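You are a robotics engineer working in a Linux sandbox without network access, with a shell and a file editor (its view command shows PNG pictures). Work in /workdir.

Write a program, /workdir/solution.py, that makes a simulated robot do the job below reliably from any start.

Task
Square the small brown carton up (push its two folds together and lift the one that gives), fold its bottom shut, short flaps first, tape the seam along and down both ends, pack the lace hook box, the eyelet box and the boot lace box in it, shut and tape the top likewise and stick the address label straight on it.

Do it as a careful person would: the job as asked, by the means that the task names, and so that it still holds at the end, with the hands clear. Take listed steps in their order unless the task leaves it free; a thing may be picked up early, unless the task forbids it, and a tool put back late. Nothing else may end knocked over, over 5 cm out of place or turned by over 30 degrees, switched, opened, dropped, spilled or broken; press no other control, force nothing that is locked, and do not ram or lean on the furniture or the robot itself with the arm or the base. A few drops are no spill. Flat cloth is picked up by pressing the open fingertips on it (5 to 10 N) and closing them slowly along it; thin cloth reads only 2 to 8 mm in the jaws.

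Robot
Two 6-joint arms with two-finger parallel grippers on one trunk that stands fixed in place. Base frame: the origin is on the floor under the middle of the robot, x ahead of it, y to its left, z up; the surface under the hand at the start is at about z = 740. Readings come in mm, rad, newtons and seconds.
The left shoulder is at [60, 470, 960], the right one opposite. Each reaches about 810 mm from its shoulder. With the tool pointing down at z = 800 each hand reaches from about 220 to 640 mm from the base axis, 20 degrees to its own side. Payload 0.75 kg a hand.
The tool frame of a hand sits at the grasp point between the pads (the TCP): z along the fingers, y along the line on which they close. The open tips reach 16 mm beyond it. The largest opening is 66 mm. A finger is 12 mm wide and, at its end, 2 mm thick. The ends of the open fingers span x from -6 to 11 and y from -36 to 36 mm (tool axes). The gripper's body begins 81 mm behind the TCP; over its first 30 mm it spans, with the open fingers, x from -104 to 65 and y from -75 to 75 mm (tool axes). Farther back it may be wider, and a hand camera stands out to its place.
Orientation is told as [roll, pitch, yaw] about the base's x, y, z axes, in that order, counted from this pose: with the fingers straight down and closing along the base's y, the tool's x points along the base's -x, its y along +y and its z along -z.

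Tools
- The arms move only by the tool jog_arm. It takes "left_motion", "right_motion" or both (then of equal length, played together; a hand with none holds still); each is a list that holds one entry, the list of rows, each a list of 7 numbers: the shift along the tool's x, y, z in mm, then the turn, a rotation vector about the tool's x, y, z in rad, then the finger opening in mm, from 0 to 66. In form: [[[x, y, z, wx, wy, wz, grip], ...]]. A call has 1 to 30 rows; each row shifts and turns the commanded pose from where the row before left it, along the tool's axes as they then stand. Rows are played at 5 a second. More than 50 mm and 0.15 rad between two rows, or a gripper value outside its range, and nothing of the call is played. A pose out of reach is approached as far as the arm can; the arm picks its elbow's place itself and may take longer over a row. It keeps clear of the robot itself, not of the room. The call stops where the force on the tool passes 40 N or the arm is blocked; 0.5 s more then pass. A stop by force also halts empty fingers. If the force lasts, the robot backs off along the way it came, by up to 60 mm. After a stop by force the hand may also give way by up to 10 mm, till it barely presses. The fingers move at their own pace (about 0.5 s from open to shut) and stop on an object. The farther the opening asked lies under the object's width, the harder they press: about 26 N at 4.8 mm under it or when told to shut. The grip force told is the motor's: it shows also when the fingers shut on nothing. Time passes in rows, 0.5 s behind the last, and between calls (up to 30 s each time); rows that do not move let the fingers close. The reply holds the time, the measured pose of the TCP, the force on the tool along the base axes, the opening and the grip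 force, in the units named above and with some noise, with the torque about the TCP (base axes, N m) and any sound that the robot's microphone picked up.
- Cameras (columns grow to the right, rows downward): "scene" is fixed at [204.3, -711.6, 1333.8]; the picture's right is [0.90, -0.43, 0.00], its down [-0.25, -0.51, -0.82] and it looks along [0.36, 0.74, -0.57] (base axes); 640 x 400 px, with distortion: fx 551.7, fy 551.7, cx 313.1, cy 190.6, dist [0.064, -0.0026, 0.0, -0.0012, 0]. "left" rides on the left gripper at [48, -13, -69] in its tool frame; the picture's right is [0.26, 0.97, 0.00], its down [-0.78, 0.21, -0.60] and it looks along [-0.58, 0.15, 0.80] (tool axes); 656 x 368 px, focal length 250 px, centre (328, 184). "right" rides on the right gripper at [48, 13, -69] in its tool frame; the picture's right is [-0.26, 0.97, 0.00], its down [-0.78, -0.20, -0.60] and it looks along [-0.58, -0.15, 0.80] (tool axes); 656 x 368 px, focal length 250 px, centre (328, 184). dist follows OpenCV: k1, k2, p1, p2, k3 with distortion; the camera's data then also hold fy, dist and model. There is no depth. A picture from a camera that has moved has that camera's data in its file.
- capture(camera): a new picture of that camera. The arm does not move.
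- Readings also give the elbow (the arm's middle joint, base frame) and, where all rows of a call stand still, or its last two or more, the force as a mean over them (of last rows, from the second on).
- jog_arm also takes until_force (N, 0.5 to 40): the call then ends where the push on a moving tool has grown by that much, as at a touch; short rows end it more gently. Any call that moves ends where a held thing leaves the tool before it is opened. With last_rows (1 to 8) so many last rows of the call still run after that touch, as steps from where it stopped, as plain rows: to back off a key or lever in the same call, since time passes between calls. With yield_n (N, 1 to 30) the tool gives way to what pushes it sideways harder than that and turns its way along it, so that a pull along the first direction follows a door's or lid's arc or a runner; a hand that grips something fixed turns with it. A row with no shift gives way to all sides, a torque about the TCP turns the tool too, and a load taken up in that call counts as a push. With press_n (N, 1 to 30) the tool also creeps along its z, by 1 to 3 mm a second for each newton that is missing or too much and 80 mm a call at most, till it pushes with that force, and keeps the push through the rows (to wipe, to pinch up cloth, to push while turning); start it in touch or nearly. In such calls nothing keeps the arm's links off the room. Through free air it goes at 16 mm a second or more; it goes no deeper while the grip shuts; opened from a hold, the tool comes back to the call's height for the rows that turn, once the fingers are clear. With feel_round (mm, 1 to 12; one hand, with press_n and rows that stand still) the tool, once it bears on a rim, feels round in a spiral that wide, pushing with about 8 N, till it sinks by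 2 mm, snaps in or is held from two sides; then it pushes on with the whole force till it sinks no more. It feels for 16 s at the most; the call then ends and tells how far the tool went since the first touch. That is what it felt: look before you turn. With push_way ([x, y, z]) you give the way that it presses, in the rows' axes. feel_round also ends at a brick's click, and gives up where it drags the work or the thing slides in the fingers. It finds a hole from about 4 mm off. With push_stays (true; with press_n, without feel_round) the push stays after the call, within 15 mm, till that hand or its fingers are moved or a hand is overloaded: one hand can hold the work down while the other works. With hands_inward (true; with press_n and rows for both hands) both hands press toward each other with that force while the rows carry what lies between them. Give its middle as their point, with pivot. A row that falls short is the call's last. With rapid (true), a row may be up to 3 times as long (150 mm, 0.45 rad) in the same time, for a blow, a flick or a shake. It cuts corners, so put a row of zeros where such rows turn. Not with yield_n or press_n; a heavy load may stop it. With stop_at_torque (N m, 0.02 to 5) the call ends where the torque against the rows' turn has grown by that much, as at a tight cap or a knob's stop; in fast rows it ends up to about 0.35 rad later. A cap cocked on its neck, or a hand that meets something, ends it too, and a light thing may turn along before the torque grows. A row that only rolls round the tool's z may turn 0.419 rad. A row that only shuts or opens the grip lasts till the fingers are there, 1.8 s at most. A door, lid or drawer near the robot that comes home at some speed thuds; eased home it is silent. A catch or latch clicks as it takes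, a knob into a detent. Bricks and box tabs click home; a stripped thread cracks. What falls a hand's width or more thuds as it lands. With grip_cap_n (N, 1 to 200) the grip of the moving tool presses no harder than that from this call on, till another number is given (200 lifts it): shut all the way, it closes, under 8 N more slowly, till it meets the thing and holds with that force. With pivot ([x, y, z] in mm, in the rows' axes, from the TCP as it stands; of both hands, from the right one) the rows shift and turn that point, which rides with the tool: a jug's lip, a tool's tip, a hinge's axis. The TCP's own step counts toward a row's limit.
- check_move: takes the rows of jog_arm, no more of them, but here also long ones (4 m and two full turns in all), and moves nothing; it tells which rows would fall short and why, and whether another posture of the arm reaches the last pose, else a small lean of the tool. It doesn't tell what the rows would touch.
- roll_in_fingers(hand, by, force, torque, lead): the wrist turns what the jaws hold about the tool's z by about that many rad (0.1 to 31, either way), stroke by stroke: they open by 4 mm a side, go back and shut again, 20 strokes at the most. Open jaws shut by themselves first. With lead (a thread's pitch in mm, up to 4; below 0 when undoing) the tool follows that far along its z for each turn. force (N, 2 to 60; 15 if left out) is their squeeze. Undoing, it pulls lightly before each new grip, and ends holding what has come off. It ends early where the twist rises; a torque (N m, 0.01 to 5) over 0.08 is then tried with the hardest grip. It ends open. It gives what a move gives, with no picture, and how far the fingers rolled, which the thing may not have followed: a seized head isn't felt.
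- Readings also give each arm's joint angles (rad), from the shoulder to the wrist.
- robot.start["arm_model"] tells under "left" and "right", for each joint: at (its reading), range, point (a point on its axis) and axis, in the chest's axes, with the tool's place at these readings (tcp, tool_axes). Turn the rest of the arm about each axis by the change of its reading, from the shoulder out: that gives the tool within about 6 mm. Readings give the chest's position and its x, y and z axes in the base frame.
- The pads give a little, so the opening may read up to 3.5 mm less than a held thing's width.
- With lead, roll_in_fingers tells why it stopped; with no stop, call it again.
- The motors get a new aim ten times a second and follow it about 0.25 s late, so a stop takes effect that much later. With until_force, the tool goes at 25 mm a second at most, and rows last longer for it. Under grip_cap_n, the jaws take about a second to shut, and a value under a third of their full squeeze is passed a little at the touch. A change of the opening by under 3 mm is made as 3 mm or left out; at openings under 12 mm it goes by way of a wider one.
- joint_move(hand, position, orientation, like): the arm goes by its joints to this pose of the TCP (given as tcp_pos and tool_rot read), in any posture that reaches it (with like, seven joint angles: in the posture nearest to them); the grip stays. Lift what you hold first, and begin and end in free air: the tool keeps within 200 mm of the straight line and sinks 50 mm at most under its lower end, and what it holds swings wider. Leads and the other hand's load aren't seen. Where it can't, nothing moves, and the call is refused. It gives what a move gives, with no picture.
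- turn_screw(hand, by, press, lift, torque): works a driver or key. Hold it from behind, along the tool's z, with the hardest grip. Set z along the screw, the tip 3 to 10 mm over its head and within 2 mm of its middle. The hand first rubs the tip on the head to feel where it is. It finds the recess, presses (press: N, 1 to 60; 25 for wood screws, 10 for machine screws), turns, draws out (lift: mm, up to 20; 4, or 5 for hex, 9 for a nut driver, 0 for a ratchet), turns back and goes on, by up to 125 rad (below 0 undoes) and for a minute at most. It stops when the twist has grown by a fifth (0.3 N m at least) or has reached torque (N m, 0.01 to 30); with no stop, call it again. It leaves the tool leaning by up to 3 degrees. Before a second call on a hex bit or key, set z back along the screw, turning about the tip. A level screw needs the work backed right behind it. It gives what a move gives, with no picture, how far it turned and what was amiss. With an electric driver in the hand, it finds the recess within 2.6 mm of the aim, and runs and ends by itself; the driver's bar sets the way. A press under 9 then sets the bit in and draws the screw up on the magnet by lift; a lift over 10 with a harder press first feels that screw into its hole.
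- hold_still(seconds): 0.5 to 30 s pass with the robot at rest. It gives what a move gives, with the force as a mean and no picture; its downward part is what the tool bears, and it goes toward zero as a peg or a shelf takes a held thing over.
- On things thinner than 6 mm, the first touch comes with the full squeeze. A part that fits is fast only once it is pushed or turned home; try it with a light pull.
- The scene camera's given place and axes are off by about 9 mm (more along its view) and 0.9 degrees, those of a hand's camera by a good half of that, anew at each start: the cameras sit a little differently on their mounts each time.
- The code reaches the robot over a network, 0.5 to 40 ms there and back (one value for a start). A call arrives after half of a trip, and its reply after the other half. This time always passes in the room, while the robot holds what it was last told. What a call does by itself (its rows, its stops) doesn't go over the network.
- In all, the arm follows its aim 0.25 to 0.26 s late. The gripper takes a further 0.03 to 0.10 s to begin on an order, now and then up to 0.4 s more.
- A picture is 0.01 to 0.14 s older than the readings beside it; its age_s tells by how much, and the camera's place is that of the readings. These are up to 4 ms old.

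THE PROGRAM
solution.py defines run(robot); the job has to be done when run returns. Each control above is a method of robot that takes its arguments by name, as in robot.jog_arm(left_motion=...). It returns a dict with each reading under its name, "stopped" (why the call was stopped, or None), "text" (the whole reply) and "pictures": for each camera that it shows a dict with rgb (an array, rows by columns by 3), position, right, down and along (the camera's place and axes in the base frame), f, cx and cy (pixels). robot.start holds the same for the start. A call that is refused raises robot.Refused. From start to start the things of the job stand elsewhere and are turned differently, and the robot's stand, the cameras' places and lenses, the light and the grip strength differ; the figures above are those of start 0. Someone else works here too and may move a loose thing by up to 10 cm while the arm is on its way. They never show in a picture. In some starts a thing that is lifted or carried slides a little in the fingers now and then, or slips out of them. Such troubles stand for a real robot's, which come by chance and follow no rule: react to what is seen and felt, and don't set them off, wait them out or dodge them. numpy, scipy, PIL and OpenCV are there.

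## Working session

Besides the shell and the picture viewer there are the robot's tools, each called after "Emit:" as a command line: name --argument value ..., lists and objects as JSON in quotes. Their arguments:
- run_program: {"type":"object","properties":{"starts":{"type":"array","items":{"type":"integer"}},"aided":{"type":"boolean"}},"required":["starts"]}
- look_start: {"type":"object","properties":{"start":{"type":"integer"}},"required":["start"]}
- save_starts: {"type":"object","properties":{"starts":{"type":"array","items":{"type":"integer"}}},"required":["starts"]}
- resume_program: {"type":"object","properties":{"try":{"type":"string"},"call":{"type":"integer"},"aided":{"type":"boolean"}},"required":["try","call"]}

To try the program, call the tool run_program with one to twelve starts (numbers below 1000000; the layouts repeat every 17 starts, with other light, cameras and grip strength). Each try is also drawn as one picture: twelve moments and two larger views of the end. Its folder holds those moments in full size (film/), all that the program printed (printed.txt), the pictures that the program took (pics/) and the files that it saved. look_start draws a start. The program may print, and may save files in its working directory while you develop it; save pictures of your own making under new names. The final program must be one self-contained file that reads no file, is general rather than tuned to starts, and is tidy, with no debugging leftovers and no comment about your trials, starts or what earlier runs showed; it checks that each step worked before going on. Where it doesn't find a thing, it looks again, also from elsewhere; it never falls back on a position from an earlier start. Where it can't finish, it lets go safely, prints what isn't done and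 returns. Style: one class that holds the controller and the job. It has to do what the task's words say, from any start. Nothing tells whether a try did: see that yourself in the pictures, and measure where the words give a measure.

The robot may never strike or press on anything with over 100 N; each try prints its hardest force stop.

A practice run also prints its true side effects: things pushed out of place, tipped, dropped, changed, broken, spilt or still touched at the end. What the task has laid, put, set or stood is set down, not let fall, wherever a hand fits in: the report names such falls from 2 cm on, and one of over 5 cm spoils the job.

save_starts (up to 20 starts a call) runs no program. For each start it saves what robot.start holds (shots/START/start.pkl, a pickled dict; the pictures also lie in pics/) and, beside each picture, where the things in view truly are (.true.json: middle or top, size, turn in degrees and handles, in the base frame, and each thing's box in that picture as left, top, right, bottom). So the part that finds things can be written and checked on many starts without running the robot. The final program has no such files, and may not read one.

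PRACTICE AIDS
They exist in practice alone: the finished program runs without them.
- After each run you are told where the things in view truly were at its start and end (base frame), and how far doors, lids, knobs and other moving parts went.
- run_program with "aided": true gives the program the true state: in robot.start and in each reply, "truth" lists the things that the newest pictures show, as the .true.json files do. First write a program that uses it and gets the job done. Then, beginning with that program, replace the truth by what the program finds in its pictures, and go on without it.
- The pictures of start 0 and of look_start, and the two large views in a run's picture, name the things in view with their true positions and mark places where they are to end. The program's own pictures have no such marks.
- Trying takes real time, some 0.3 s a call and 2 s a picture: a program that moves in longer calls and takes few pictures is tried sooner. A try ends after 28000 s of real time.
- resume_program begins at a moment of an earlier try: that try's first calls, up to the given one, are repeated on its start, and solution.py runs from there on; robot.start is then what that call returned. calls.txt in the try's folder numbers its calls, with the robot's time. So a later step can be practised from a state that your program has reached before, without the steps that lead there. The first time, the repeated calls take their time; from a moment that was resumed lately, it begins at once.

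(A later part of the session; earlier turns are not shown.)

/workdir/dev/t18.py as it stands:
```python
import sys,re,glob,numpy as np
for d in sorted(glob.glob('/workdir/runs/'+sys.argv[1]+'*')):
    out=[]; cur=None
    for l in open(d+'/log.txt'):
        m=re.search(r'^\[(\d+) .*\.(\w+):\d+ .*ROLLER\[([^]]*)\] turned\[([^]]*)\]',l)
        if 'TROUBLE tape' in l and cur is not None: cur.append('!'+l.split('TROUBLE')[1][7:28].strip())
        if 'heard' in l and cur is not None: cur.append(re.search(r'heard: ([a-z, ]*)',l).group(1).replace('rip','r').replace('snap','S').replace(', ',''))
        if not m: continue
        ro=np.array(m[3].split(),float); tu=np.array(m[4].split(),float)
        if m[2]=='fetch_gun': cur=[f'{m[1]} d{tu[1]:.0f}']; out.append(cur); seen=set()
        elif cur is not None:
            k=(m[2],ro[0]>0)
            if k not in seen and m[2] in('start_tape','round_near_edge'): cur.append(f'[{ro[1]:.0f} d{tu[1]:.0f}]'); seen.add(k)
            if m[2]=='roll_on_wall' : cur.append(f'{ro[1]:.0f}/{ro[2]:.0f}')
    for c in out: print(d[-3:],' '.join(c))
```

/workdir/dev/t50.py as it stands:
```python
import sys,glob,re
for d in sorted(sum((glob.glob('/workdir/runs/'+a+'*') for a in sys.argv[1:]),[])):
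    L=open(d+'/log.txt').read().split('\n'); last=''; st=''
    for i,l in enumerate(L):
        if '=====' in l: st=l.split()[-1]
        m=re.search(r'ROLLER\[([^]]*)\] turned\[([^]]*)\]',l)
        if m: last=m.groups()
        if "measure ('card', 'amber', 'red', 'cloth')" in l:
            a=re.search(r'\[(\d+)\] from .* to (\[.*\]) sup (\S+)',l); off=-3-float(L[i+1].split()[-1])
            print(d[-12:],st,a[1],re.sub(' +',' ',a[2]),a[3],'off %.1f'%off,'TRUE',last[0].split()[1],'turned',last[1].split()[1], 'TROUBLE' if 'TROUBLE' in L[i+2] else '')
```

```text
truly, at the start (base frame, mm): small brown carton middle [452.0, -219.0, 742.0], turned -62.0 degrees; lace hook box middle [380.0, 314.0, 766.0], turned -87.0 degrees; small brown carton inside top [413.0, -239.0, 813.0], turned -62.0 degrees; eyelet box middle [385.0, 227.0, 765.0], turned -87.0 degrees; boot lace box middle [389.0, 144.0, 764.0], turned -87.0 degrees; address label middle [533.0, 72.0, 815.0], turned -79.0 degrees; small brown carton left bottom flap middle [365.0, -230.0, 748.0], turned to 0.0 degrees (shut 90.0, open 0.0); goods board middle [385.0, 229.0, 744.0], turned -87.0 degrees; small brown carton front bottom flap middle [376.0, -259.0, 742.0], turned to 0.0 degrees (shut 90.0, open 0.0); small brown carton left wall middle [438.0, -192.0, 748.0], turned to 2.0 degrees (shut 90.0, open 0.0); small brown carton left top flap middle [511.0, -154.0, 748.0], turned to 0.0 degrees (shut 90.0, open 0.0); label feeder middle [558.0, 77.0, 777.0], turned -79.0 degrees; small brown carton front top flap middle [529.0, -179.0, 742.0], turned to 0.0 degrees (shut 90.0, open 0.0); small brown carton back bottom flap middle [440.0, -383.0, 751.0], turned to 0.0 degrees (shut 90.0, open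 0.0); small brown carton back wall middle [517.0, -343.0, 751.0], turned to 178.0 degrees (shut 90.0, open 0.0); small brown carton back top flap middle [593.0, -303.0, 751.0], turned to 0.0 degrees (shut 90.0, open 0.0)
truly, at the end (base frame, mm): small brown carton middle [290.0, -160.0, 792.0], turned 48.0 degrees; address label middle [341.0, -203.0, 845.0], turned 138.0 degrees; edge fence middle [543.0, 552.0, 769.0], turned -180.0 degrees; striker plate middle [543.0, 614.0, 765.0], turned -180.0 degrees; orange t-shirt middle [456.0, -898.0, 784.0], its own corners (two of the hem, then the upper outer ends) [[550.0, -889.0, 744.0], [446.0, -917.0, 742.0], [537.0, -769.0, 752.0], [525.0, -957.0, 741.0]], the middle of its top edge [346.0, -865.0, 744.0], 12% lying open; plate board middle [543.0, 618.0, 750.0], turned -90.0 degrees; red tape gun middle [482.0, -567.0, 769.0], turned -27.0 degrees; goods board middle [385.0, 229.0, 744.0], turned -87.0 degrees
truly, parts that move: small brown carton left bottom flap turns from 90 (shut) to 0 (open) degrees: 0 at the start, 0 to 150.9 on the way, 89.8 at the end; small brown carton front bottom flap turns from 90 (shut) to 0 (open) degrees: 0 at the start, -2 to 90.5 on the way, 90 at the end; small brown carton left wall turns from 90 (shut) to 0 (open) degrees: 2 at the start, 2 to 135 on the way, 87.9 at the end; small brown carton left top flap turns from 90 (shut) to 0 (open) degrees: 0 at the start, 0 to 142.8 on the way, 90 at the end; small brown carton front top flap turns from 90 (shut) to 0 (open) degrees: 0 at the start, -0.1 to 90.4 on the way, 90.3 at the end; small brown carton back bottom flap turns from 90 (shut) to 0 (open) degrees: 0 at the start, -18.8 to 90.7 on the way, 90 at the end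; small brown carton back wall turns from 90 (shut) to 0 (open) degrees: 178 at the start, 45 to 178 on the way, 92.1 at the end; small brown carton back top flap turns from 90 (shut) to 0 (open) degrees: 0 at the start, -2.1 to 90.5 on the way, 90.2 at the end

start 203: the program ran to its end; ended at 1620 s after 848 calls; force stops 0; side effects: none; picture: runs/099_start203/film.png
truly, at the start (base frame, mm): small brown carton middle [407.0, -246.0, 742.0], turned -100.0 degrees; lace hook box middle [366.0, 99.0, 766.0], turned -77.0 degrees; small brown carton inside top [363.0, -239.0, 813.0], turned -100.0 degrees; eyelet box middle [385.0, 14.0, 765.0], turned -77.0 degrees; boot lace box middle [405.0, -68.0, 764.0], turned -77.0 degrees; address label middle [534.0, 88.0, 815.0], turned -91.0 degrees; goods board middle [385.0, 16.0, 744.0], turned -77.0 degrees; label feeder middle [560.0, 87.0, 777.0], turned -91.0 degrees; small brown carton left bottom flap middle [331.0, -202.0, 748.0], turned to 0.0 degrees (shut 90.0, open 0.0); small brown carton front bottom flap middle [322.0, -231.0, 742.0], turned to 0.0 degrees (shut 90.0, open 0.0); small brown carton left wall middle [412.0, -217.0, 748.0], turned to 2.0 degrees (shut 90.0, open 0.0); small brown carton back bottom flap middle [297.0, -369.0, 751.0], turned to 0.0 degrees (shut 90.0, open 0.0); small brown carton back wall middle [382.0, -384.0, 751.0], turned to 178.0 degrees (shut 90.0, open 0.0); small brown carton left top flap middle [493.0, -232.0, 748.0], turned to 0.0 degrees (shut 90.0, open 0.0); small brown carton front top flap middle [492.0, -262.0, 742.0], turned to 0.0 degrees (shut 90.0, open 0.0); small brown carton right bottom flap middle [295.0, -399.0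, 744.0], turned to -0.0 degrees (shut 90.0, open 0.0)
truly, at the end (base frame, mm): small brown carton middle [326.0, -179.0, 792.0], turned 45.0 degrees; address label middle [374.0, -222.0, 845.0], turned 142.0 degrees; small brown carton left top flap middle [331.0, -274.0, 838.0], turned to 91.6 degrees (shut 90.0, open 0.0); small brown carton back top flap middle [406.0, -251.0, 843.0], turned to 90.2 degrees (shut 90.0, open 0.0); small brown carton left wall middle [307.0, -300.0, 792.0], turned to 87.7 degrees (shut 90.0, open 0.0); small brown carton back wall middle [432.0, -277.0, 792.0], turned to 92.3 degrees (shut 90.0, open 0.0); small brown carton front top flap middle [351.0, -204.0, 843.0], turned to 90.4 degrees (shut 90.0, open 0.0); red tape gun middle [475.0, -595.0, 769.0], turned -20.0 degrees; edge fence middle [543.0, 502.0, 769.0], turned -180.0 degrees; striker plate middle [543.0, 564.0, 765.0], turned -180.0 degrees; plate board middle [543.0, 568.0, 750.0], turned -90.0 degrees
truly, parts that move: small brown carton left bottom flap turns from 90 (shut) to 0 (open) degrees: 0 at the start, 0 to 151.9 on the way, 89.8 at the end; small brown carton front bottom flap turns from 90 (shut) to 0 (open) degrees: 0 at the start, 0 to 90.5 on the way, 90.2 at the end; small brown carton left wall turns from 90 (shut) to 0 (open) degrees: 2 at the start, 2 to 135 on the way, 87.7 at the end; small brown carton back bottom flap turns from 90 (shut) to 0 (open) degrees: 0 at the start, -19.2 to 90.5 on the way, 90 at the end; small brown carton back wall turns from 90 (shut) to 0 (open) degrees: 178 at the start, 45 to 178 on the way, 92.3 at the end; small brown carton left top flap turns from 90 (shut) to 0 (open) degrees: 0 at the start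, 0 to 151.3 on the way, 91.6 at the end; small brown carton front top flap turns from 90 (shut) to 0 (open) degrees: 0 at the start, -2.6 to 90.5 on the way, 90.4 at the end; small brown carton right bottom flap turns from 90 (shut) to 0 (open) degrees: -0 at the start, -0 to 151.4 on the way, 89.7 at the end

start 204: the program ran to its end; ended at 2062 s after 1064 calls; force stops 6, the hardest at 47 N; side effects: none; picture: runs/099_start204/film.png
truly, at the start (base frame, mm): small brown carton middle [475.0, -49.0, 742.0], turned -81.0 degrees; lace hook box middle [338.0, 154.0, 766.0], turned 86.0 degrees; small brown carton inside top [431.0, -57.0, 813.0], turned -81.0 degrees; eyelet box middle [344.0, 241.0, 765.0], turned 86.0 degrees; boot lace box middle [351.0, 325.0, 764.0], turned 86.0 degrees; address label middle [514.0, 203.0, 815.0], turned -82.0 degrees; small brown carton left bottom flap middle [389.0, -33.0, 748.0], turned to 0.0 degrees (shut 90.0, open 0.0); small brown carton front bottom flap middle [390.0, -63.0, 742.0], turned to 0.0 degrees (shut 90.0, open 0.0); small brown carton left wall middle [470.0, -20.0, 748.0], turned to 2.0 degrees (shut 90.0, open 0.0); small brown carton back bottom flap middle [413.0, -202.0, 751.0], turned to 0.0 degrees (shut 90.0, open 0.0); goods board middle [344.0, 239.0, 744.0], turned 86.0 degrees; small brown carton right bottom flap middle [421.0, -231.0, 744.0], turned to -0.0 degrees (shut 90.0, open 0.0); small brown carton back wall middle [498.0, -187.0, 751.0], turned to 178.0 degrees (shut 90.0, open 0.0); label feeder middle [539.0, 206.0, 777.0], turned -82.0 degrees; small brown carton left top flap middle [552.0, -6.0, 748.0], turned to 0.0 degrees (shut 90.0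, open 0.0); small brown carton right wall middle [503.0, -217.0, 744.0], turned to 2.0 degrees (shut 90.0, open 0.0)
truly, at the end (base frame, mm): small brown carton middle [591.0, -393.0, 742.0], turned 19.0 degrees; lace hook box middle [327.0, -228.0, 757.0], turned -134.0 degrees; eyelet box middle [261.0, -19.0, 756.0], turned 88.0 degrees; boot lace box middle [351.0, 325.0, 764.0], turned 86.0 degrees; address label middle [514.0, 203.0, 815.0], turned -82.0 degrees; orange t-shirt middle [456.0, -848.0, 784.0], its own corners (two of the hem, then the upper outer ends) [[550.0, -839.0, 744.0], [446.0, -867.0, 742.0], [537.0, -719.0, 752.0], [525.0, -907.0, 741.0]], the middle of its top edge [346.0, -815.0, 744.0], 12% lying open; edge fence middle [543.0, 602.0, 769.0], turned -180.0 degrees; striker plate middle [543.0, 664.0, 765.0], turned -180.0 degrees; goods board middle [344.0, 239.0, 744.0], turned 86.0 degrees; plate board middle [543.0, 668.0, 750.0], turned -90.0 degrees
truly, parts that move: small brown carton left bottom flap turns from 90 (shut) to 0 (open) degrees: 0 at the start, 0 to 155.1 on the way, 91.4 at the end; small brown carton front bottom flap turns from 90 (shut) to 0 (open) degrees: 0 at the start, 0 to 90.5 on the way, 90.1 at the end; small brown carton left wall turns from 90 (shut) to 0 (open) degrees: 2 at the start, 2 to 135 on the way, 87.2 at the end; small brown carton back bottom flap turns from 90 (shut) to 0 (open) degrees: 0 at the start, -7.4 to 90.5 on the way, 89.3 at the end; small brown carton right bottom flap turns from 90 (shut) to 0 (open) degrees: -0 at the start, -0 to 150.9 on the way, 89.8 at the end; small brown carton back wall turns from 90 (shut) to 0 (open) degrees: 178 at the start, 45 to 178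 on the way, 92.8 at the end; small brown carton left top flap turns from 90 (shut) to 0 (open) degrees: 0 at the start, 0 to 0 on the way, 0 at the end; small brown carton right wall turns from 90 (shut) to 0 (open) degrees: 2 at the start, 2 to 135 on the way, 87.2 at the end
Trouble in tape1: the right arm cannot reach its place.
Trouble in pack0: the move was stopped (stopped in row 1 (right hand): the force on the tool passed its limit at 40 N (the readings are from after the stop); the commanded pose is now the measured one).
Trouble in pack0: the move was stopped (stopped in row 1 (right hand): the force on the tool passed its limit at 40 N (the readings are from after the stop); the commanded pose is now the measured one).
Trouble in pack0: there is no place to pass the lace hook box on.
Trouble in pack1: the move was stopped (stopped in row 7 (right hand): the force on the tool passed its limit at 40 N (the readings are from after the stop); the commanded pose is now the measured one).
Trouble in pack1: the move was stopped (stopped in row 10 (right hand): the force on the tool passed its limit at 40 N (the readings are from after the stop); the commanded pose is now the measured one).
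Trouble in pack1: there is no room for the right hand.
Trouble in pack1: there is no room for the right hand.
Trouble in pack1: there is no room for the right hand.

start 205: the program ran to its end; ended at 1861 s after 868 calls; force stops 0; side effects: none; picture: runs/099_start205/film.png
truly, at the start (base frame, mm): small brown carton middle [366.0, -154.0, 742.0], turned -81.0 degrees; lace hook box middle [353.0, 269.0, 766.0], turned -95.0 degrees; small brown carton inside top [322.0, -161.0, 813.0], turned -81.0 degrees; eyelet box middle [346.0, 183.0, 765.0], turned -95.0 degrees; boot lace box middle [338.0, 99.0, 764.0], turned -95.0 degrees; address label middle [506.0, 170.0, 815.0], turned -81.0 degrees; goods board middle [346.0, 185.0, 744.0], turned -95.0 degrees; small brown carton left bottom flap middle [280.0, -137.0, 748.0], turned to 0.0 degrees (shut 90.0, open 0.0); label feeder middle [532.0, 174.0, 777.0], turned -81.0 degrees; small brown carton left wall middle [362.0, -125.0, 748.0], turned to 2.0 degrees (shut 90.0, open 0.0); small brown carton front bottom flap middle [281.0, -167.0, 742.0], turned to 0.0 degrees (shut 90.0, open 0.0); small brown carton left top flap middle [443.0, -112.0, 748.0], turned to 0.0 degrees (shut 90.0, open 0.0); small brown carton front top flap middle [452.0, -141.0, 742.0], turned to 0.0 degrees (shut 90.0, open 0.0); small brown carton back bottom flap middle [302.0, -306.0, 751.0], turned to 0.0 degrees (shut 90.0, open 0.0); small brown carton back wall middle [388.0, -293.0, 751.0], turned to 178.0 degrees (shut 90.0, open 0.0); small brown carton right bottom flap middle [311.0, -335.0, 744.0], turned to -0.0 degrees (shut 90.0, open 0.0)
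truly, at the end (base frame, mm): small brown carton middle [318.0, -126.0, 792.0], turned 53.0 degrees; boot lace box middle [382.0, -153.0, 794.0], turned 58.0 degrees; address label middle [506.0, 170.0, 815.0], turned -81.0 degrees; edge fence middle [543.0, 602.0, 769.0], turned -180.0 degrees; striker plate middle [543.0, 664.0, 765.0], turned -180.0 degrees; red tape gun middle [474.0, -489.0, 769.0], turned 6.0 degrees; small brown carton left top flap middle [327.0, -232.0, 869.0], turned to 33.4 degrees (shut 90.0, open 0.0); orange t-shirt middle [456.0, -848.0, 784.0], its own corners (two of the hem, then the upper outer ends) [[550.0, -839.0, 744.0], [446.0, -867.0, 742.0], [537.0, -719.0, 752.0], [525.0, -907.0, 741.0]], the middle of its top edge [346.0, -815.0, 744.0], 12% lying open; plate board middle [543.0, 668.0, 750.0], turned -90.0 degrees
truly, parts that move: small brown carton left bottom flap turns from 90 (shut) to 0 (open) degrees: 0 at the start, 0 to 152.7 on the way, 89.9 at the end; small brown carton left wall turns from 90 (shut) to 0 (open) degrees: 2 at the start, 2 to 135 on the way, 87.3 at the end; small brown carton front bottom flap turns from 90 (shut) to 0 (open) degrees: 0 at the start, 0 to 90.4 on the way, 90.2 at the end; small brown carton left top flap turns from 90 (shut) to 0 (open) degrees: 0 at the start, 0 to 67.5 on the way, 33.4 at the end; small brown carton front top flap turns from 90 (shut) to 0 (open) degrees: 0 at the start, -3.3 to 2.1 on the way, 0.6 at the end; small brown carton back bottom flap turns from 90 (shut) to 0 (open) degrees: 0 at the start, -17.2 to 90.4 on the way, 90 at the end; small brown carton back wall turns from 90 (shut) to 0 (open) degrees: 178 at the start, 45 to 178 on the way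, 92.7 at the end; small brown carton right bottom flap turns from 90 (shut) to 0 (open) degrees: -0 at the start, -0 to 150.7 on the way, 89.7 at the end
Trouble in crease2: the goods are in the way of a short flap.
Trouble in crease2: the goods are in the way of a short flap.
Trouble in crease2: the goods are in the way of a short flap.
Trouble in crease2: the goods are in the way of a short flap.
Trouble in crease2: the goods are in the way of a short flap.

start 206: the program ran to its end; ended at 1556 s after 839 calls; force stops 0; side effects: none; picture: runs/099_start206/film.png
truly, at the start (base frame, mm): small brown carton middle [422.0, -148.0, 742.0], turned -95.0 degrees; lace hook box middle [377.0, 133.0, 766.0], turned 98.0 degrees; small brown carton inside top [378.0, -144.0, 814.0], turned -95.0 degrees; eyelet box middle [365.0, 219.0, 765.0], turned 98.0 degrees; boot lace box middle [353.0, 302.0, 764.0], turned 98.0 degrees; address label middle [516.0, 83.0, 815.0], turned -82.0 degrees; goods board middle [365.0, 217.0, 744.0], turned 98.0 degrees; label feeder middle [541.0, 87.0, 777.0], turned -82.0 degrees; small brown carton left bottom flap middle [342.0, -111.0, 748.0], turned to 0.0 degrees (shut 90.0, open 0.0); small brown carton front bottom flap middle [336.0, -141.0, 742.0], turned to -0.0 degrees (shut 90.0, open 0.0); small brown carton left wall middle [425.0, -118.0, 748.0], turned to 2.0 degrees (shut 90.0, open 0.0); small brown carton back bottom flap middle [324.0, -280.0, 751.0], turned to 0.0 degrees (shut 90.0, open 0.0); small brown carton left top flap middle [507.0, -125.0, 748.0], turned to 0.0 degrees (shut 90.0, open 0.0); small brown carton back wall middle [410.0, -288.0, 751.0], turned to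 178.0 degrees (shut 90.0, open 0.0); small brown carton front top flap middle [508.0, -156.0, 742.0], turned to -0.0 degrees (shut 90.0, open 0.0); small brown carton right wall middle [407.0, -318.0, 744.0], turned to 2.0 degrees (shut 90.0, open 0.0)
truly, at the end (base frame, mm): small brown carton middle [315.0, -148.0, 792.0], turned 49.0 degrees; address label middle [378.0, -191.0, 845.0], turned -40.0 degrees; small brown carton left top flap middle [326.0, -242.0, 839.0], turned to 90.0 degrees (shut 90.0, open 0.0); small brown carton back top flap middle [400.0, -215.0, 843.0], turned to 90.2 degrees (shut 90.0, open 0.0); small brown carton left wall middle [304.0, -270.0, 792.0], turned to 87.6 degrees (shut 90.0, open 0.0); edge fence middle [543.0, 502.0, 769.0], turned -180.0 degrees; small brown carton back wall middle [427.0, -238.0, 792.0], turned to 92.4 degrees (shut 90.0, open 0.0); small brown carton front top flap middle [342.0, -171.0, 843.0], turned to 90.3 degrees (shut 90.0, open 0.0); striker plate middle [543.0, 564.0, 765.0], turned -180.0 degrees; red tape gun middle [528.0, -591.0, 769.0], turned -24.0 degrees; plate board middle [543.0, 568.0, 750.0], turned -90.0 degrees; small brown carton right top flap middle [415.0, -144.0, 839.0], turned to 90.0 degrees (shut 90.0, open 0.0)
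truly, parts that move: small brown carton left bottom flap turns from 90 (shut) to 0 (open) degrees: 0 at the start, 0 to 154.1 on the way, 89.9 at the end; small brown carton front bottom flap turns from 90 (shut) to 0 (open) degrees: -0 at the start, -0 to 90.4 on the way, 90 at the end; small brown carton left wall turns from 90 (shut) to 0 (open) degrees: 2 at the start, 2 to 135 on the way, 87.6 at the end; small brown carton back bottom flap turns from 90 (shut) to 0 (open) degrees: 0 at the start, -16.8 to 90.5 on the way, 90 at the end; small brown carton left top flap turns from 90 (shut) to 0 (open) degrees: 0 at the start, 0 to 142.6 on the way, 90 at the end; small brown carton back wall turns from 90 (shut) to 0 (open) degrees: 178 at the start, 45 to 178 on the way, 92.4 at the end; small brown carton front top flap turns from 90 (shut) to 0 (open) degrees: -0 at the start, -2.1 to 90.4 on the way, 90.3 at the end; small brown carton right wall turns from 90 (shut) to 0 (open) degrees: 2 at the start, 2 to 135 on the way, 87.6 at the end

start 207: the program ran to its end; ended at 1824 s after 941 calls; force stops 0; side effects: none; picture: runs/099_start207/film.png
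truly, at the start (base frame, mm): small brown carton middle [440.0, -278.0, 742.0], turned -76.0 degrees; lace hook box middle [321.0, 122.0, 766.0], turned 88.0 degrees; small brown carton inside top [397.0, -289.0, 813.0], turned -76.0 degrees; eyelet box middle [324.0, 209.0, 765.0], turned 88.0 degrees; boot lace box middle [326.0, 293.0, 764.0], turned 88.0 degrees; address label middle [532.0, 33.0, 815.0], turned -90.0 degrees; small brown carton left bottom flap middle [353.0, -269.0, 748.0], turned to 0.0 degrees (shut 90.0, open 0.0); goods board middle [324.0, 207.0, 744.0], turned 88.0 degrees; small brown carton front bottom flap middle [356.0, -299.0, 742.0], turned to 0.0 degrees (shut 90.0, open 0.0); label feeder middle [558.0, 33.0, 777.0], turned -90.0 degrees; small brown carton left wall middle [433.0, -249.0, 748.0], turned to 2.0 degrees (shut 90.0, open 0.0); small brown carton back bottom flap middle [389.0, -435.0, 751.0], turned to 0.0 degrees (shut 90.0, open 0.0); small brown carton back wall middle [473.0, -414.0, 751.0], turned to 178.0 degrees (shut 90.0, open 0.0); small brown carton left top flap middle [513.0, -230.0, 748.0], turned to 0.0 degrees (shut 90.0, open 0.0); small brown carton front top flap middle [524.0, -258.0, 742.0], turned to 0.0 degrees (shut 90.0, open 0.0); small brown carton back top flap middle [557.0, -394.0, 751.0], turned to 0.0 degrees (shut 90.0, open 0.0)
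truly, at the end (base frame, mm): small brown carton middle [314.0, -155.0, 792.0], turned 48.0 degrees; address label middle [373.0, -200.0, 845.0], turned -41.0 degrees; edge fence middle [543.0, 502.0, 769.0], turned -180.0 degrees; striker plate middle [543.0, 564.0, 765.0], turned -180.0 degrees; plate board middle [543.0, 568.0, 750.0], turned -90.0 degrees; red tape gun middle [487.0, -613.0, 769.0], turned 3.0 degrees
truly, parts that move: small brown carton left bottom flap turns from 90 (shut) to 0 (open) degrees: 0 at the start, 0 to 156.3 on the way, 89.9 at the end; small brown carton front bottom flap turns from 90 (shut) to 0 (open) degrees: 0 at the start, 0 to 90.5 on the way, 90 at the end; small brown carton left wall turns from 90 (shut) to 0 (open) degrees: 2 at the start, 2 to 135 on the way, 87.6 at the end; small brown carton back bottom flap turns from 90 (shut) to 0 (open) degrees: 0 at the start, -18.8 to 90.6 on the way, 90 at the end; small brown carton back wall turns from 90 (shut) to 0 (open) degrees: 178 at the start, 45 to 178 on the way, 92.4 at the end; small brown carton left top flap turns from 90 (shut) to 0 (open) degrees: 0 at the start, 0 to 142.6 on the way, 90 at the end; small brown carton front top flap turns from 90 (shut) to 0 (open) degrees: 0 at the start, -0.9 to 90.4 on the way, 90.3 at the end; small brown carton back top flap turns from 90 (shut) to 0 (open) degrees: 0 at the start, -2.1 to 90.5 on the way, 90.2 at the end
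Trouble in pack2: the boot lace box does not stay in its place.
Trouble in pack2: the fingers missed the boot lace box.
Trouble in pack2: the fingers missed the boot lace box.

start 208: the program ran to its end; ended at 1366 s after 652 calls; force stops 0; side effects: none; picture: runs/099_start208/film.png
truly, at the start (base frame, mm): small brown carton middle [396.0, -182.0, 742.0], turned -97.0 degrees; lace hook box middle [296.0, 14.0, 766.0], turned 83.0 degrees; small brown carton inside top [352.0, -177.0, 813.0], turned -97.0 degrees; eyelet box middle [308.0, 100.0, 765.0], turned 83.0 degrees; boot lace box middle [318.0, 183.0, 764.0], turned 83.0 degrees; address label middle [464.0, 111.0, 815.0], turned -105.0 degrees; goods board middle [307.0, 98.0, 744.0], turned 83.0 degrees; small brown carton back bottom flap middle [294.0, -311.0, 751.0], turned to 0.0 degrees (shut 90.0, open 0.0); small brown carton back wall middle [379.0, -321.0, 751.0], turned to 178.0 degrees (shut 90.0, open 0.0); small brown carton left bottom flap middle [318.0, -142.0, 748.0], turned to 0.0 degrees (shut 90.0, open 0.0); small brown carton front bottom flap middle [310.0, -172.0, 742.0], turned to 0.0 degrees (shut 90.0, open 0.0); small brown carton left wall middle [399.0, -152.0, 748.0], turned to 2.0 degrees (shut 90.0, open 0.0); label feeder middle [489.0, 104.0, 777.0], turned -105.0 degrees; small brown carton back top flap middle [465.0, -331.0, 751.0], turned to 0.0 degrees (shut 90.0, open 0.0); small brown carton left top flap middle [481.0, -162.0, 748.0], turned to 0.0 degrees (shut 90.0, open 0.0); small brown carton front top flap middle [482.0, -192.0, 742.0], turned to 0.0 degrees (shut 90.0, open 0.0)
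truly, at the end (base frame, mm): small brown carton middle [329.0, -125.0, 861.0], turned -142.0 degrees; lace hook box middle [297.0, 15.0, 766.0], turned 84.0 degrees; small brown carton inside top [374.0, -182.0, 906.0], turned -142.0 degrees; eyelet box middle [308.0, 101.0, 765.0], turned 83.0 degrees; boot lace box middle [318.0, 184.0, 764.0], turned 83.0 degrees; address label middle [464.0, 111.0, 815.0], turned -105.0 degrees; small brown carton right bottom flap middle [320.0, -226.0, 907.0], turned to 91.5 degrees (shut 90.0, open 0.0); small brown carton back bottom flap middle [391.0, -214.0, 912.0], turned to 90.4 degrees (shut 90.0, open 0.0); small brown carton right wall middle [291.0, -246.0, 861.0], turned to 87.3 degrees (shut 90.0, open 0.0); small brown carton front bottom flap middle [351.0, -153.0, 912.0], turned to 90.4 degrees (shut 90.0, open 0.0); edge fence middle [493.0, 552.0, 769.0], turned -180.0 degrees; small brown carton left bottom flap middle [422.0, -142.0, 907.0], turned to 91.7 degrees (shut 90.0, open 0.0); striker plate middle [493.0, 614.0, 765.0], turned -180.0 degrees; red tape gun middle [608.0, -448.0, 769.0], turned -155.0 degrees; small brown carton right top flap middle [291.0, -246.0, 779.0], turned to 0.0 degrees (shut 90.0, open 0.0); plate board middle [493.0, 618.0, 750.0], turned -90.0 degrees
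truly, parts that move: small brown carton back bottom flap turns from 90 (shut) to 0 (open) degrees: 0 at the start, -19.2 to 90.4 on the way, 90.4 at the end; small brown carton back wall turns from 90 (shut) to 0 (open) degrees: 178 at the start, 45 to 178 on the way, 92.7 at the end; small brown carton left bottom flap turns from 90 (shut) to 0 (open) degrees: 0 at the start, 0 to 151.6 on the way, 91.7 at the end; small brown carton front bottom flap turns from 90 (shut) to 0 (open) degrees: 0 at the start, 0 to 90.4 on the way, 90.4 at the end; small brown carton left wall turns from 90 (shut) to 0 (open) degrees: 2 at the start, 2 to 135 on the way, 87.3 at the end; small brown carton back top flap turns from 90 (shut) to 0 (open) degrees: 0 at the start, -0.3 to 4.1 on the way, -0.3 at the end; small brown carton left top flap turns from 90 (shut) to 0 (open) degrees: 0 at the start, 0 to 0 on the way, -0 at the end; small brown carton front top flap turns from 90 (shut) to 0 (open) degrees: 0 at the start, -2 to 2.4 on the way, 1.4 at the end
Trouble in tape1: the tape did not stick.
Trouble in tape1: the right arm cannot reach its place.
Trouble in tape1: the tape gun does not stay in its place.
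Trouble in tape1: the tape gun does not stay in its place.
Trouble in tape1: the tape gun does not stay in its place.

start 209: the program ran to its end; ended at 1451 s after 762 calls; force stops 0; side effects: none; picture: runs/099_start209/film.png
truly, at the start (base frame, mm): small brown carton middle [405.0, -157.0, 742.0], turned -93.0 degrees; lace hook box middle [316.0, 203.0, 766.0], turned -86.0 degrees; small brown carton inside top [361.0, -155.0, 813.0], turned -93.0 degrees; eyelet box middle [321.0, 117.0, 765.0], turned -86.0 degrees; boot lace box middle [327.0, 33.0, 764.0], turned -86.0 degrees; address label middle [461.0, 171.0, 815.0], turned -101.0 degrees; goods board middle [321.0, 119.0, 744.0], turned -86.0 degrees; small brown carton back bottom flap middle [312.0, -292.0, 751.0], turned to 0.0 degrees (shut 90.0, open 0.0); small brown carton back wall middle [398.0, -297.0, 751.0], turned to 178.0 degrees (shut 90.0, open 0.0); small brown carton front bottom flap middle [319.0, -152.0, 742.0], turned to 0.0 degrees (shut 90.0, open 0.0); small brown carton left bottom flap middle [325.0, -122.0, 748.0], turned to 0.0 degrees (shut 90.0, open 0.0); small brown carton left wall middle [407.0, -127.0, 748.0], turned to 2.0 degrees (shut 90.0, open 0.0); label feeder middle [486.0, 167.0, 777.0], turned -101.0 degrees; small brown carton right bottom flap middle [314.0, -322.0, 744.0], turned to -0.0 degrees (shut 90.0, open 0.0); small brown carton right wall middle [396.0, -327.0, 744.0], turned to 2.0 degrees (shut 90.0, open 0.0); small brown carton back top flap middle [484.0, -301.0, 751.0], turned to 0.0 degrees (shut 90.0, open 0.0)
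truly, at the end (base frame, mm): small brown carton middle [319.0, -154.0, 792.0], turned 49.0 degrees; address label middle [369.0, -195.0, 845.0], turned 139.0 degrees; small brown carton left top flap middle [330.0, -249.0, 839.0], turned to 90.0 degrees (shut 90.0, open 0.0); small brown carton back top flap middle [404.0, -222.0, 843.0], turned to 90.2 degrees (shut 90.0, open 0.0); red tape gun middle [484.0, -557.0, 769.0], turned -15.0 degrees; edge fence middle [493.0, 552.0, 769.0], turned -180.0 degrees; small brown carton left wall middle [308.0, -276.0, 792.0], turned to 87.7 degrees (shut 90.0, open 0.0); small brown carton back wall middle [430.0, -245.0, 792.0], turned to 92.3 degrees (shut 90.0, open 0.0); small brown carton front top flap middle [346.0, -178.0, 843.0], turned to 90.4 degrees (shut 90.0, open 0.0); striker plate middle [493.0, 614.0, 765.0], turned -180.0 degrees; plate board middle [493.0, 618.0, 750.0], turned -90.0 degrees
truly, parts that move: small brown carton back bottom flap turns from 90 (shut) to 0 (open) degrees: 0 at the start, -16.3 to 90.5 on the way, 90 at the end; small brown carton back wall turns from 90 (shut) to 0 (open) degrees: 178 at the start, 45 to 178 on the way, 92.3 at the end; small brown carton front bottom flap turns from 90 (shut) to 0 (open) degrees: 0 at the start, 0 to 90.4 on the way, 90 at the end; small brown carton left bottom flap turns from 90 (shut) to 0 (open) degrees: 0 at the start, 0 to 150.3 on the way, 89.8 at the end; small brown carton left wall turns from 90 (shut) to 0 (open) degrees: 2 at the start, 2 to 135 on the way, 87.7 at the end; small brown carton right bottom flap turns from 90 (shut) to 0 (open) degrees: -0 at the start, -0 to 152.8 on the way, 89.7 at the end; small brown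 carton right wall turns from 90 (shut) to 0 (open) degrees: 2 at the start, 2 to 135 on the way, 87.7 at the end; small brown carton back top flap turns from 90 (shut) to 0 (open) degrees: 0 at the start, -2 to 90.4 on the way, 90.2 at the end

start 210: the program ran to its end; ended at 1405 s after 658 calls; force stops 0; side effects: none; picture: runs/099_start210/film.png
truly, at the start (base frame, mm): lace hook box middle [379.0, 367.0, 766.0], turned -85.0 degrees; small brown carton inside top [320.0, -212.0, 813.0], turned -65.0 degrees; eyelet box middle [386.0, 280.0, 765.0], turned -85.0 degrees; boot lace box middle [393.0, 196.0, 764.0], turned -85.0 degrees; address label middle [534.0, 168.0, 815.0], turned -88.0 degrees; small brown carton left wall middle [348.0, -166.0, 748.0], turned to 2.0 degrees (shut 90.0, open 0.0); small brown carton left top flap middle [423.0, -131.0, 748.0], turned to 0.0 degrees (shut 90.0, open 0.0); small brown carton left bottom flap middle [273.0, -201.0, 748.0], turned to 0.0 degrees (shut 90.0, open 0.0); small brown carton front top flap middle [439.0, -157.0, 742.0], turned to 0.0 degrees (shut 90.0, open 0.0); small brown carton front bottom flap middle [282.0, -230.0, 742.0], turned to 0.0 degrees (shut 90.0, open 0.0); goods board middle [386.0, 282.0, 744.0], turned -85.0 degrees; label feeder middle [560.0, 169.0, 777.0], turned -88.0 degrees; small brown carton back wall middle [419.0, -320.0, 751.0], turned to 178.0 degrees (shut 90.0, open 0.0); small brown carton back top flap middle [498.0, -284.0, 751.0], turned to 0.0 degrees (shut 90.0, open 0.0); small brown carton back bottom flap middle [341.0, -357.0, 751.0], turned to 0.0 degrees (shut 90.0, open 0.0); carton leaflet middle [690.0, -134.0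, 873.0], turned -92.0 degrees
truly, at the end (base frame, mm): small brown carton middle [315.0, -132.0, 861.0], turned -139.0 degrees; lace hook box middle [379.0, 367.0, 766.0], turned -85.0 degrees; small brown carton inside top [362.0, -186.0, 906.0], turned -139.0 degrees; eyelet box middle [386.0, 280.0, 765.0], turned -85.0 degrees; boot lace box middle [393.0, 196.0, 764.0], turned -85.0 degrees; address label middle [534.0, 168.0, 815.0], turned -88.0 degrees; orange t-shirt middle [456.0, -848.0, 784.0], its own corners (two of the hem, then the upper outer ends) [[550.0, -839.0, 744.0], [446.0, -867.0, 742.0], [537.0, -719.0, 752.0], [525.0, -907.0, 741.0]], the middle of its top edge [346.0, -815.0, 744.0], 12% lying open; edge fence middle [543.0, 602.0, 769.0], turned -180.0 degrees; goods board middle [386.0, 282.0, 744.0], turned -85.0 degrees; striker plate middle [543.0, 664.0, 765.0], turned -180.0 degrees; red tape gun middle [492.0, -542.0, 769.0], turned -38.0 degrees
truly, parts that move: small brown carton left wall turns from 90 (shut) to 0 (open) degrees: 2 at the start, 2 to 135 on the way, 88.6 at the end; small brown carton left top flap turns from 90 (shut) to 0 (open) degrees: 0 at the start, 0 to 0 on the way, -0 at the end; small brown carton left bottom flap turns from 90 (shut) to 0 (open) degrees: 0 at the start, 0 to 151.4 on the way, 95.6 at the end; small brown carton front top flap turns from 90 (shut) to 0 (open) degrees: 0 at the start, -0.5 to 3.2 on the way, 1.9 at the end; small brown carton front bottom flap turns from 90 (shut) to 0 (open) degrees: 0 at the start, 0 to 90.7 on the way, 90.6 at the end; small brown carton back wall turns from 90 (shut) to 0 (open) degrees: 178 at the start, 45 to 178 on the way, 91.4 at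 the end; small brown carton back top flap turns from 90 (shut) to 0 (open) degrees: 0 at the start, -1.7 to 3 on the way, -0.5 at the end; small brown carton back bottom flap turns from 90 (shut) to 0 (open) degrees: 0 at the start, -18.9 to 90.8 on the way, 90.7 at the end
Trouble in tape1: the gun has turned in the fingers.
Trouble in tape1: the move was stopped (out of reach).
Trouble in tape1: the gun has turned in the fingers.
Trouble in tape1: the gun has turned in the fingers.
Trouble in tape1: the gun has turned in the fingers.
```

```bash
cd /workdir; grep -l PROVOKE runs/099*/log.txt; grep TROUBLE runs/099*/log.txt | cut -c1-210 | sed 's/runs.099_start//; s/.log.txt//; s/(the readings.*measured one)//'; cat dev/sg.sh; python3 dev/t50.py 099
```

```text
runs/099_start199/log.txt
runs/099_start205/log.txt
runs/099_start206/log.txt
199:[569 1177s] TROUBLE pack2 the move was stopped (stopped in row 11 (right hand): the held thing left the tool; the commanded pose is now the measured one) @pack>prepare>travel
199:[596 1234s] TROUBLE pack2 there is no place to pass the boot lace box on @pack>pass_on>passing_place
199:[621 1288s] TROUBLE pack2 there is no place to pass the boot lace box on @pack>pass_on>passing_place
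199:[646 1342s] TROUBLE pack2 there is no place to pass the boot lace box on @pack>pass_on>passing_place
199:[671 1397s] TROUBLE pack2 there is no place to pass the boot lace box on @pack>pass_on>passing_place
201:[466 986s] TROUBLE pack2 the move was stopped (stopped in row 1 (left hand): the force on the tool passed its limit at 40 N (the readings are from after the stop); the commanded pose i
204:[294 666s] TROUBLE tape1 the right arm cannot reach its place @shut_and_tape>start_tape>touch_wall>roll>move
204:[521 1089s] TROUBLE pack0 the move was stopped (stopped in row 1 (right hand): the force on the tool passed its limit at 40 N (the readings are from after the stop); the commanded pose
204:[589 1207s] TROUBLE pack0 the move was stopped (stopped in row 1 (right hand): the force on the tool passed its limit at 40 N (the readings are from after the stop); the commanded pose
204:[661 1345s] TROUBLE pack0 there is no place to pass the lace hook box on @pack>pass_on>passing_place
204:[787 1563s] TROUBLE pack1 the move was stopped (stopped in row 7 (right hand): the force on the tool passed its limit at 40 N (the readings are from after the stop); the commanded pose
204:[867 1707s] TROUBLE pack1 the move was stopped (stopped in row 10 (right hand): the force on the tool passed its limit at 40 N (the readings are from after the stop); the commanded pos
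204:[920 1805s] TROUBLE pack1 there is no room for the right hand @pack>prepare
204:[983 1914s] TROUBLE pack1 there is no room for the right hand @pack>prepare
204:[1033 2004s] TROUBLE pack1 there is no room for the right hand @pack>prepare
205:[644 1325s] TROUBLE crease2 the goods are in the way of a short flap @crease_short_flaps>fold_short_flap
205:[703 1463s] TROUBLE crease2 the goods are in the way of a short flap @crease_short_flaps>fold_short_flap
205:[761 1599s] TROUBLE crease2 the goods are in the way of a short flap @crease_short_flaps>fold_short_flap
205:[805 1705s] TROUBLE crease2 the goods are in the way of a short flap @crease_short_flaps>fold_short_flap
205:[848 1814s] TROUBLE crease2 the goods are in the way of a short flap @crease_short_flaps>fold_short_flap
207:[521 1058s] TROUBLE pack2 the boot lace box does not stay in its place @pack>pass_on>pick>reach_for
207:[561 1128s] TROUBLE pack2 the fingers missed the boot lace box @pack>pass_on>pick
207:[599 1196s] TROUBLE pack2 the fingers missed the boot lace box @pack>pass_on>pick
208:[318 700s] TROUBLE tape1 the tape did not stick @shut_and_tape>start_tape>touch_wall>roll_on_wall
208:[408 874s] TROUBLE tape1 the right arm cannot reach its place @shut_and_tape>finish_tape>round_near_edge>roll>move
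208:[493 1043s] TROUBLE tape1 the tape gun does not stay in its place @shut_and_tape>fetch_gun>reach_for
208:[564 1187s] TROUBLE tape1 the tape gun does not stay in its place @shut_and_tape>fetch_gun>reach_for
208:[633 1326s] TROUBLE tape1 the tape gun does not stay in its place @shut_and_tape>fetch_gun>reach_for
210:[289 690s] TROUBLE tape1 the gun has turned in the fingers @shut_and_tape>start_tape>sight_gun>sight_gun
210:[403 895s] TROUBLE tape1 the move was stopped (out of reach) @shut_and_tape>finish_tape>roll_on_wall>press_on>roll
210:[479 1043s] TROUBLE tape1 the gun has turned in the fingers @shut_and_tape>start_tape>sight_gun>sight_gun
210:[548 1185s] TROUBLE tape1 the gun has turned in the fingers @shut_and_tape>start_tape>sight_gun>sight_gun
210:[624 1332s] TROUBLE tape1 the gun has turned in the fingers @shut_and_tape>start_tape>sight_gun>sight_gun
#!/bin/bash
# sg.sh RUN from to : log lines of calls from..to, short
awk -v a=$2 -v b=$3 '{n=substr($1,2)+0; if(n>=a&&n<=b) print}' /workdir/runs/$1/log.txt | grep -v "\.settle\|SAVED" | sed "s/'leftB': 90, //; s/'frontB': 90, //; s/'backB': 90, //; s/'rightB': 90,* *//; s/tilt 90 //; s/  */ /g; s/'//g; s/\[ /[/g; s/\. / /g; s/\.\]/]/g" | cut -c1-${W:-220}
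099_start199 tape1 72 [ 0.4 5. -0.2 1.7] 0.62 off 3.8 TRUE -0.5 turned 0.4 
099_start200 tape1 70 [-0.2 1.7 -0.2 3.1] 0.53 off 10.8 TRUE 5.2 turned 2.2 
099_start200 tape2 110 [-0.3 4.7 -0.6 -3. ] 0.55 off -14.9 TRUE -4.6 turned 0.4 
099_start202 tape1 61 [-3.3 -4.8 1.8 3.7] 0.37 off 3.0 TRUE 4.2 turned 1.7 
099_start202 tape2 101 [-39. 6. 2.6 4.1] 0.24 off 3.0 TRUE 13.5 turned 3.4 
099_start203 tape1 80 [ 1.5 -1.3 -2.1 0.5] 0.83 off 1.8 TRUE 1.3 turned 1.2 
099_start203 tape2 119 [ 1.2 -0.6 -5.9 1. ] 0.70 off -0.5 TRUE -5.1 turned -0.2 
099_start204 tape1 61 [ 0.1 -1.2 -2.5 1.4] 0.46 off 3.0 TRUE -4.1 turned 0.2 
099_start204 tape1 70 [ 0.5 -0.5 -3. 1.7] 0.43 off 3.0 TRUE 0.2 turned 1.2 
099_start205 tape1 68 [-0. 1.7 -1.8 1.1] 0.74 off 0.8 TRUE -5.9 turned 0.2 
099_start206 tape1 65 [2.9 4.1 0.3 0.5] 0.66 off 0.1 TRUE 12.2 turned 4.7 
099_start206 tape2 108 [ 0.4 -1.6 -0.3 0.4] 0.91 off 2.7 TRUE 1.2 turned 2.2 
099_start207 tape1 64 [-3.1 0.8 -1.7 1.1] 0.70 off 0.8 TRUE -0.4 turned 0.6 
099_start207 tape2 138 [-2.4 1.5 -0.2 4.2] 0.94 off 12.2 TRUE 1.1 turned 1.6 
099_start209 tape1 59 [0.5 1.1 2.9 0.6] 0.74 off 5.6 TRUE 2.9 turned 1.5 
099_start209 tape2 101 [ 0.5 2.2 -7.8 0.8] 0.75 off -5.6 TRUE -9.9 turned -0.9 
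099_start210 tape1 64 [ 0.2 1.5 -0.2 -8.7] 0.67 off 3.0 TRUE -8.8 turned -0.6 TROUBLE
099_start210 tape1 73 [ 0.2 2.6 -0.2 -8.5] 0.66 off -34.8 TRUE -3.5 turned -0.1 
099_start210 tape1 82 [-0. 2.6 -0.1 15.8] 0.71 off 3.0 TRUE -16.1 turned -2.4 TROUBLE
099_start210 tape1 91 [ 0.7 2.9 4.1 15.7] 0.69 off 3.0 TRUE -6.5 turned -0.1 TROUBLE
099_start210 tape1 100 [ 0.3 2.8 4.5 15.9] 0.66 off 3.0 TRUE -5.4 turned 0.3 TROUBLE
```

```bash
cd /workdir && python3 dev/t18.py 099 | grep -v "^... ... d[-0-9]*$" | cut -c1-260
```

```text
199 324 d0 [-0 d0] r 1/-45 r -4/-11 r rrr rr r r [-2 d-1] -3/-15 -3/-17 r -3/-16 r -7/-43 S thudthud
200 313 d3 [4 d2] r -1/-44 r rr -6/-12 r rrr rr r r [-11 d0] -11/-16 r -10/-18 r -9/-45 S
200 681 d1 [-7 d0] r 15/-44 r 15/-10 r rrr r r rr [12 d0] 11/-20 r 9/-20 r 6/-50 S
201 263 d0 [-6 d1] r -6/-46 rr -12/-15 r rrr r rr r [-4 d-1] r -4/-29 r -5/-58 S
201 646 d0 [-4 d0] r -2/-46 r 1/-11 r rrr r r rr [-7 d-1] r -9/-18 r -10/-48 S
202 283 d1 [4 d2] r 4/-42 r -2/-10 r rrr r rr r [2 d-0] 2/-28 r 4/-29 r 4/-58 S
202 660 d3 [14 d3] r 15/-37 r 14/-1 r rrr r rr r [6 d1] 8/-22 8/-24 r 9/-23 r 8/-53 SrSrS
203 375 d1 [1 d1] r 2/-43 r 0/-12 r rrr r rr r [1 d-0] 2/-21 2/-22 r 1/-22 r r -1/-50 S
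203 715 d-1 [-4 d-0] r -3/-44 r -0/-9 r rrr r r rr [-2 d-2] -3/-21 -4/-20 r -4/-19 r -10/-51 S
204 283 d1 [-4 d0] -3/-48 -5/-44 -4/-45 -2/-43 r -6/-45 !the right arm cannot S
204 361 d2 [1 d1] -2/-45 r -3/-41 r -6/-13 r rrr r rr r [-3 d1] -3/-22 r -3/-23 r -7/-52 S
205 315 d0 [-4 d0] r -3/-42 r r -9/-8 r rrr rr r r [-4 d-0] r -4/-15 r -6/-44 S
206 292 d6 [11 d5] 13/-50 r 15/-47 r 7/-18 r rr rr r r [-3 d4] 0/-30 r 0/-32 r 0/-57 S
206 708 d3 [0 d2] r 3/-38 r 6/-1 r rr rr r r [4 d2] 3/-17 3/-18 r 3/-18 r 1/-46 S
207 294 d-0 [2 d0] 0/-55 -1/-52 r 1/-52 r -2/-23 r r rr r rr [10 d3] 18/-22 18/-24 17/-23 18/-23 r 15/-22 r 13/-48 S
207 796 d0 [2 d2] r -6/-50 r -6/-16 r rr rr r rr [-23 d-2] -20/-16 -19/-16 -19/-14 -19/-15 -19/-16 -22/-16 -21/-38 -9/-40 -14/-16 -10/-38 -34/-40 -40/-16 -36/-39 -51/-40 -59/-17 -54/-39 8/-39 r 2/-16 r 2/-48 S
208 286 d2 [3 d2] 9/-60 7/-55 7/-56 7/-56 -2/-56 -1/-56 -0/-61 11/-60 16/-65 17/-67 -10/-67 -7/-67 -11/-70 -26/-68 -22/-69 -22/-73 37/-69 42/-72 39/-75 11/-75 11/-72 10/-78 22/-78 24/-74 24/-80 -2/-80 1/-76 !the tape did not stic
208 384 d1 [1 d1] r 3/-50 r -8/-18 r rr rr r rr !the right arm cannot S thudthud !the tape gun does not !the tape gun does not !the tape gun does not
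209 261 d2 [2 d1] r 1/-42 r -9/-8 r rr rr r r [3 d1] r 2/-19 r 5/-45 S
209 630 d-2 [-10 d-1] r -1/-49 r 6/-16 r rrr rr r rr [7 d1] 10/-24 r 9/-23 r 8/-49 S
210 278 d-0 [-10 d-1] !the gun has turned in
210 355 d0 [-3 d-0] 33/-46 32/-42 32/-42 28/-42 18/-42 r 10/-42 r 6/-17 r rrr r rr r [27 d-2] 29/-24 27/-24 26/-23 22/-26 22/-25 20/-25 26/-38 37/-39 34/-28 34/-39 12/-38 Sr 8/-24 -5/-51 S 1/-67 14/-65 r 12/-54 !the move was stopped r S
210 473 d-2 [-17 d-2] !the gun has turned in
210 543 d0 [-8 d-0] !the gun has turned in
210 618 d0 [-10 d0] !the gun has turned in
```

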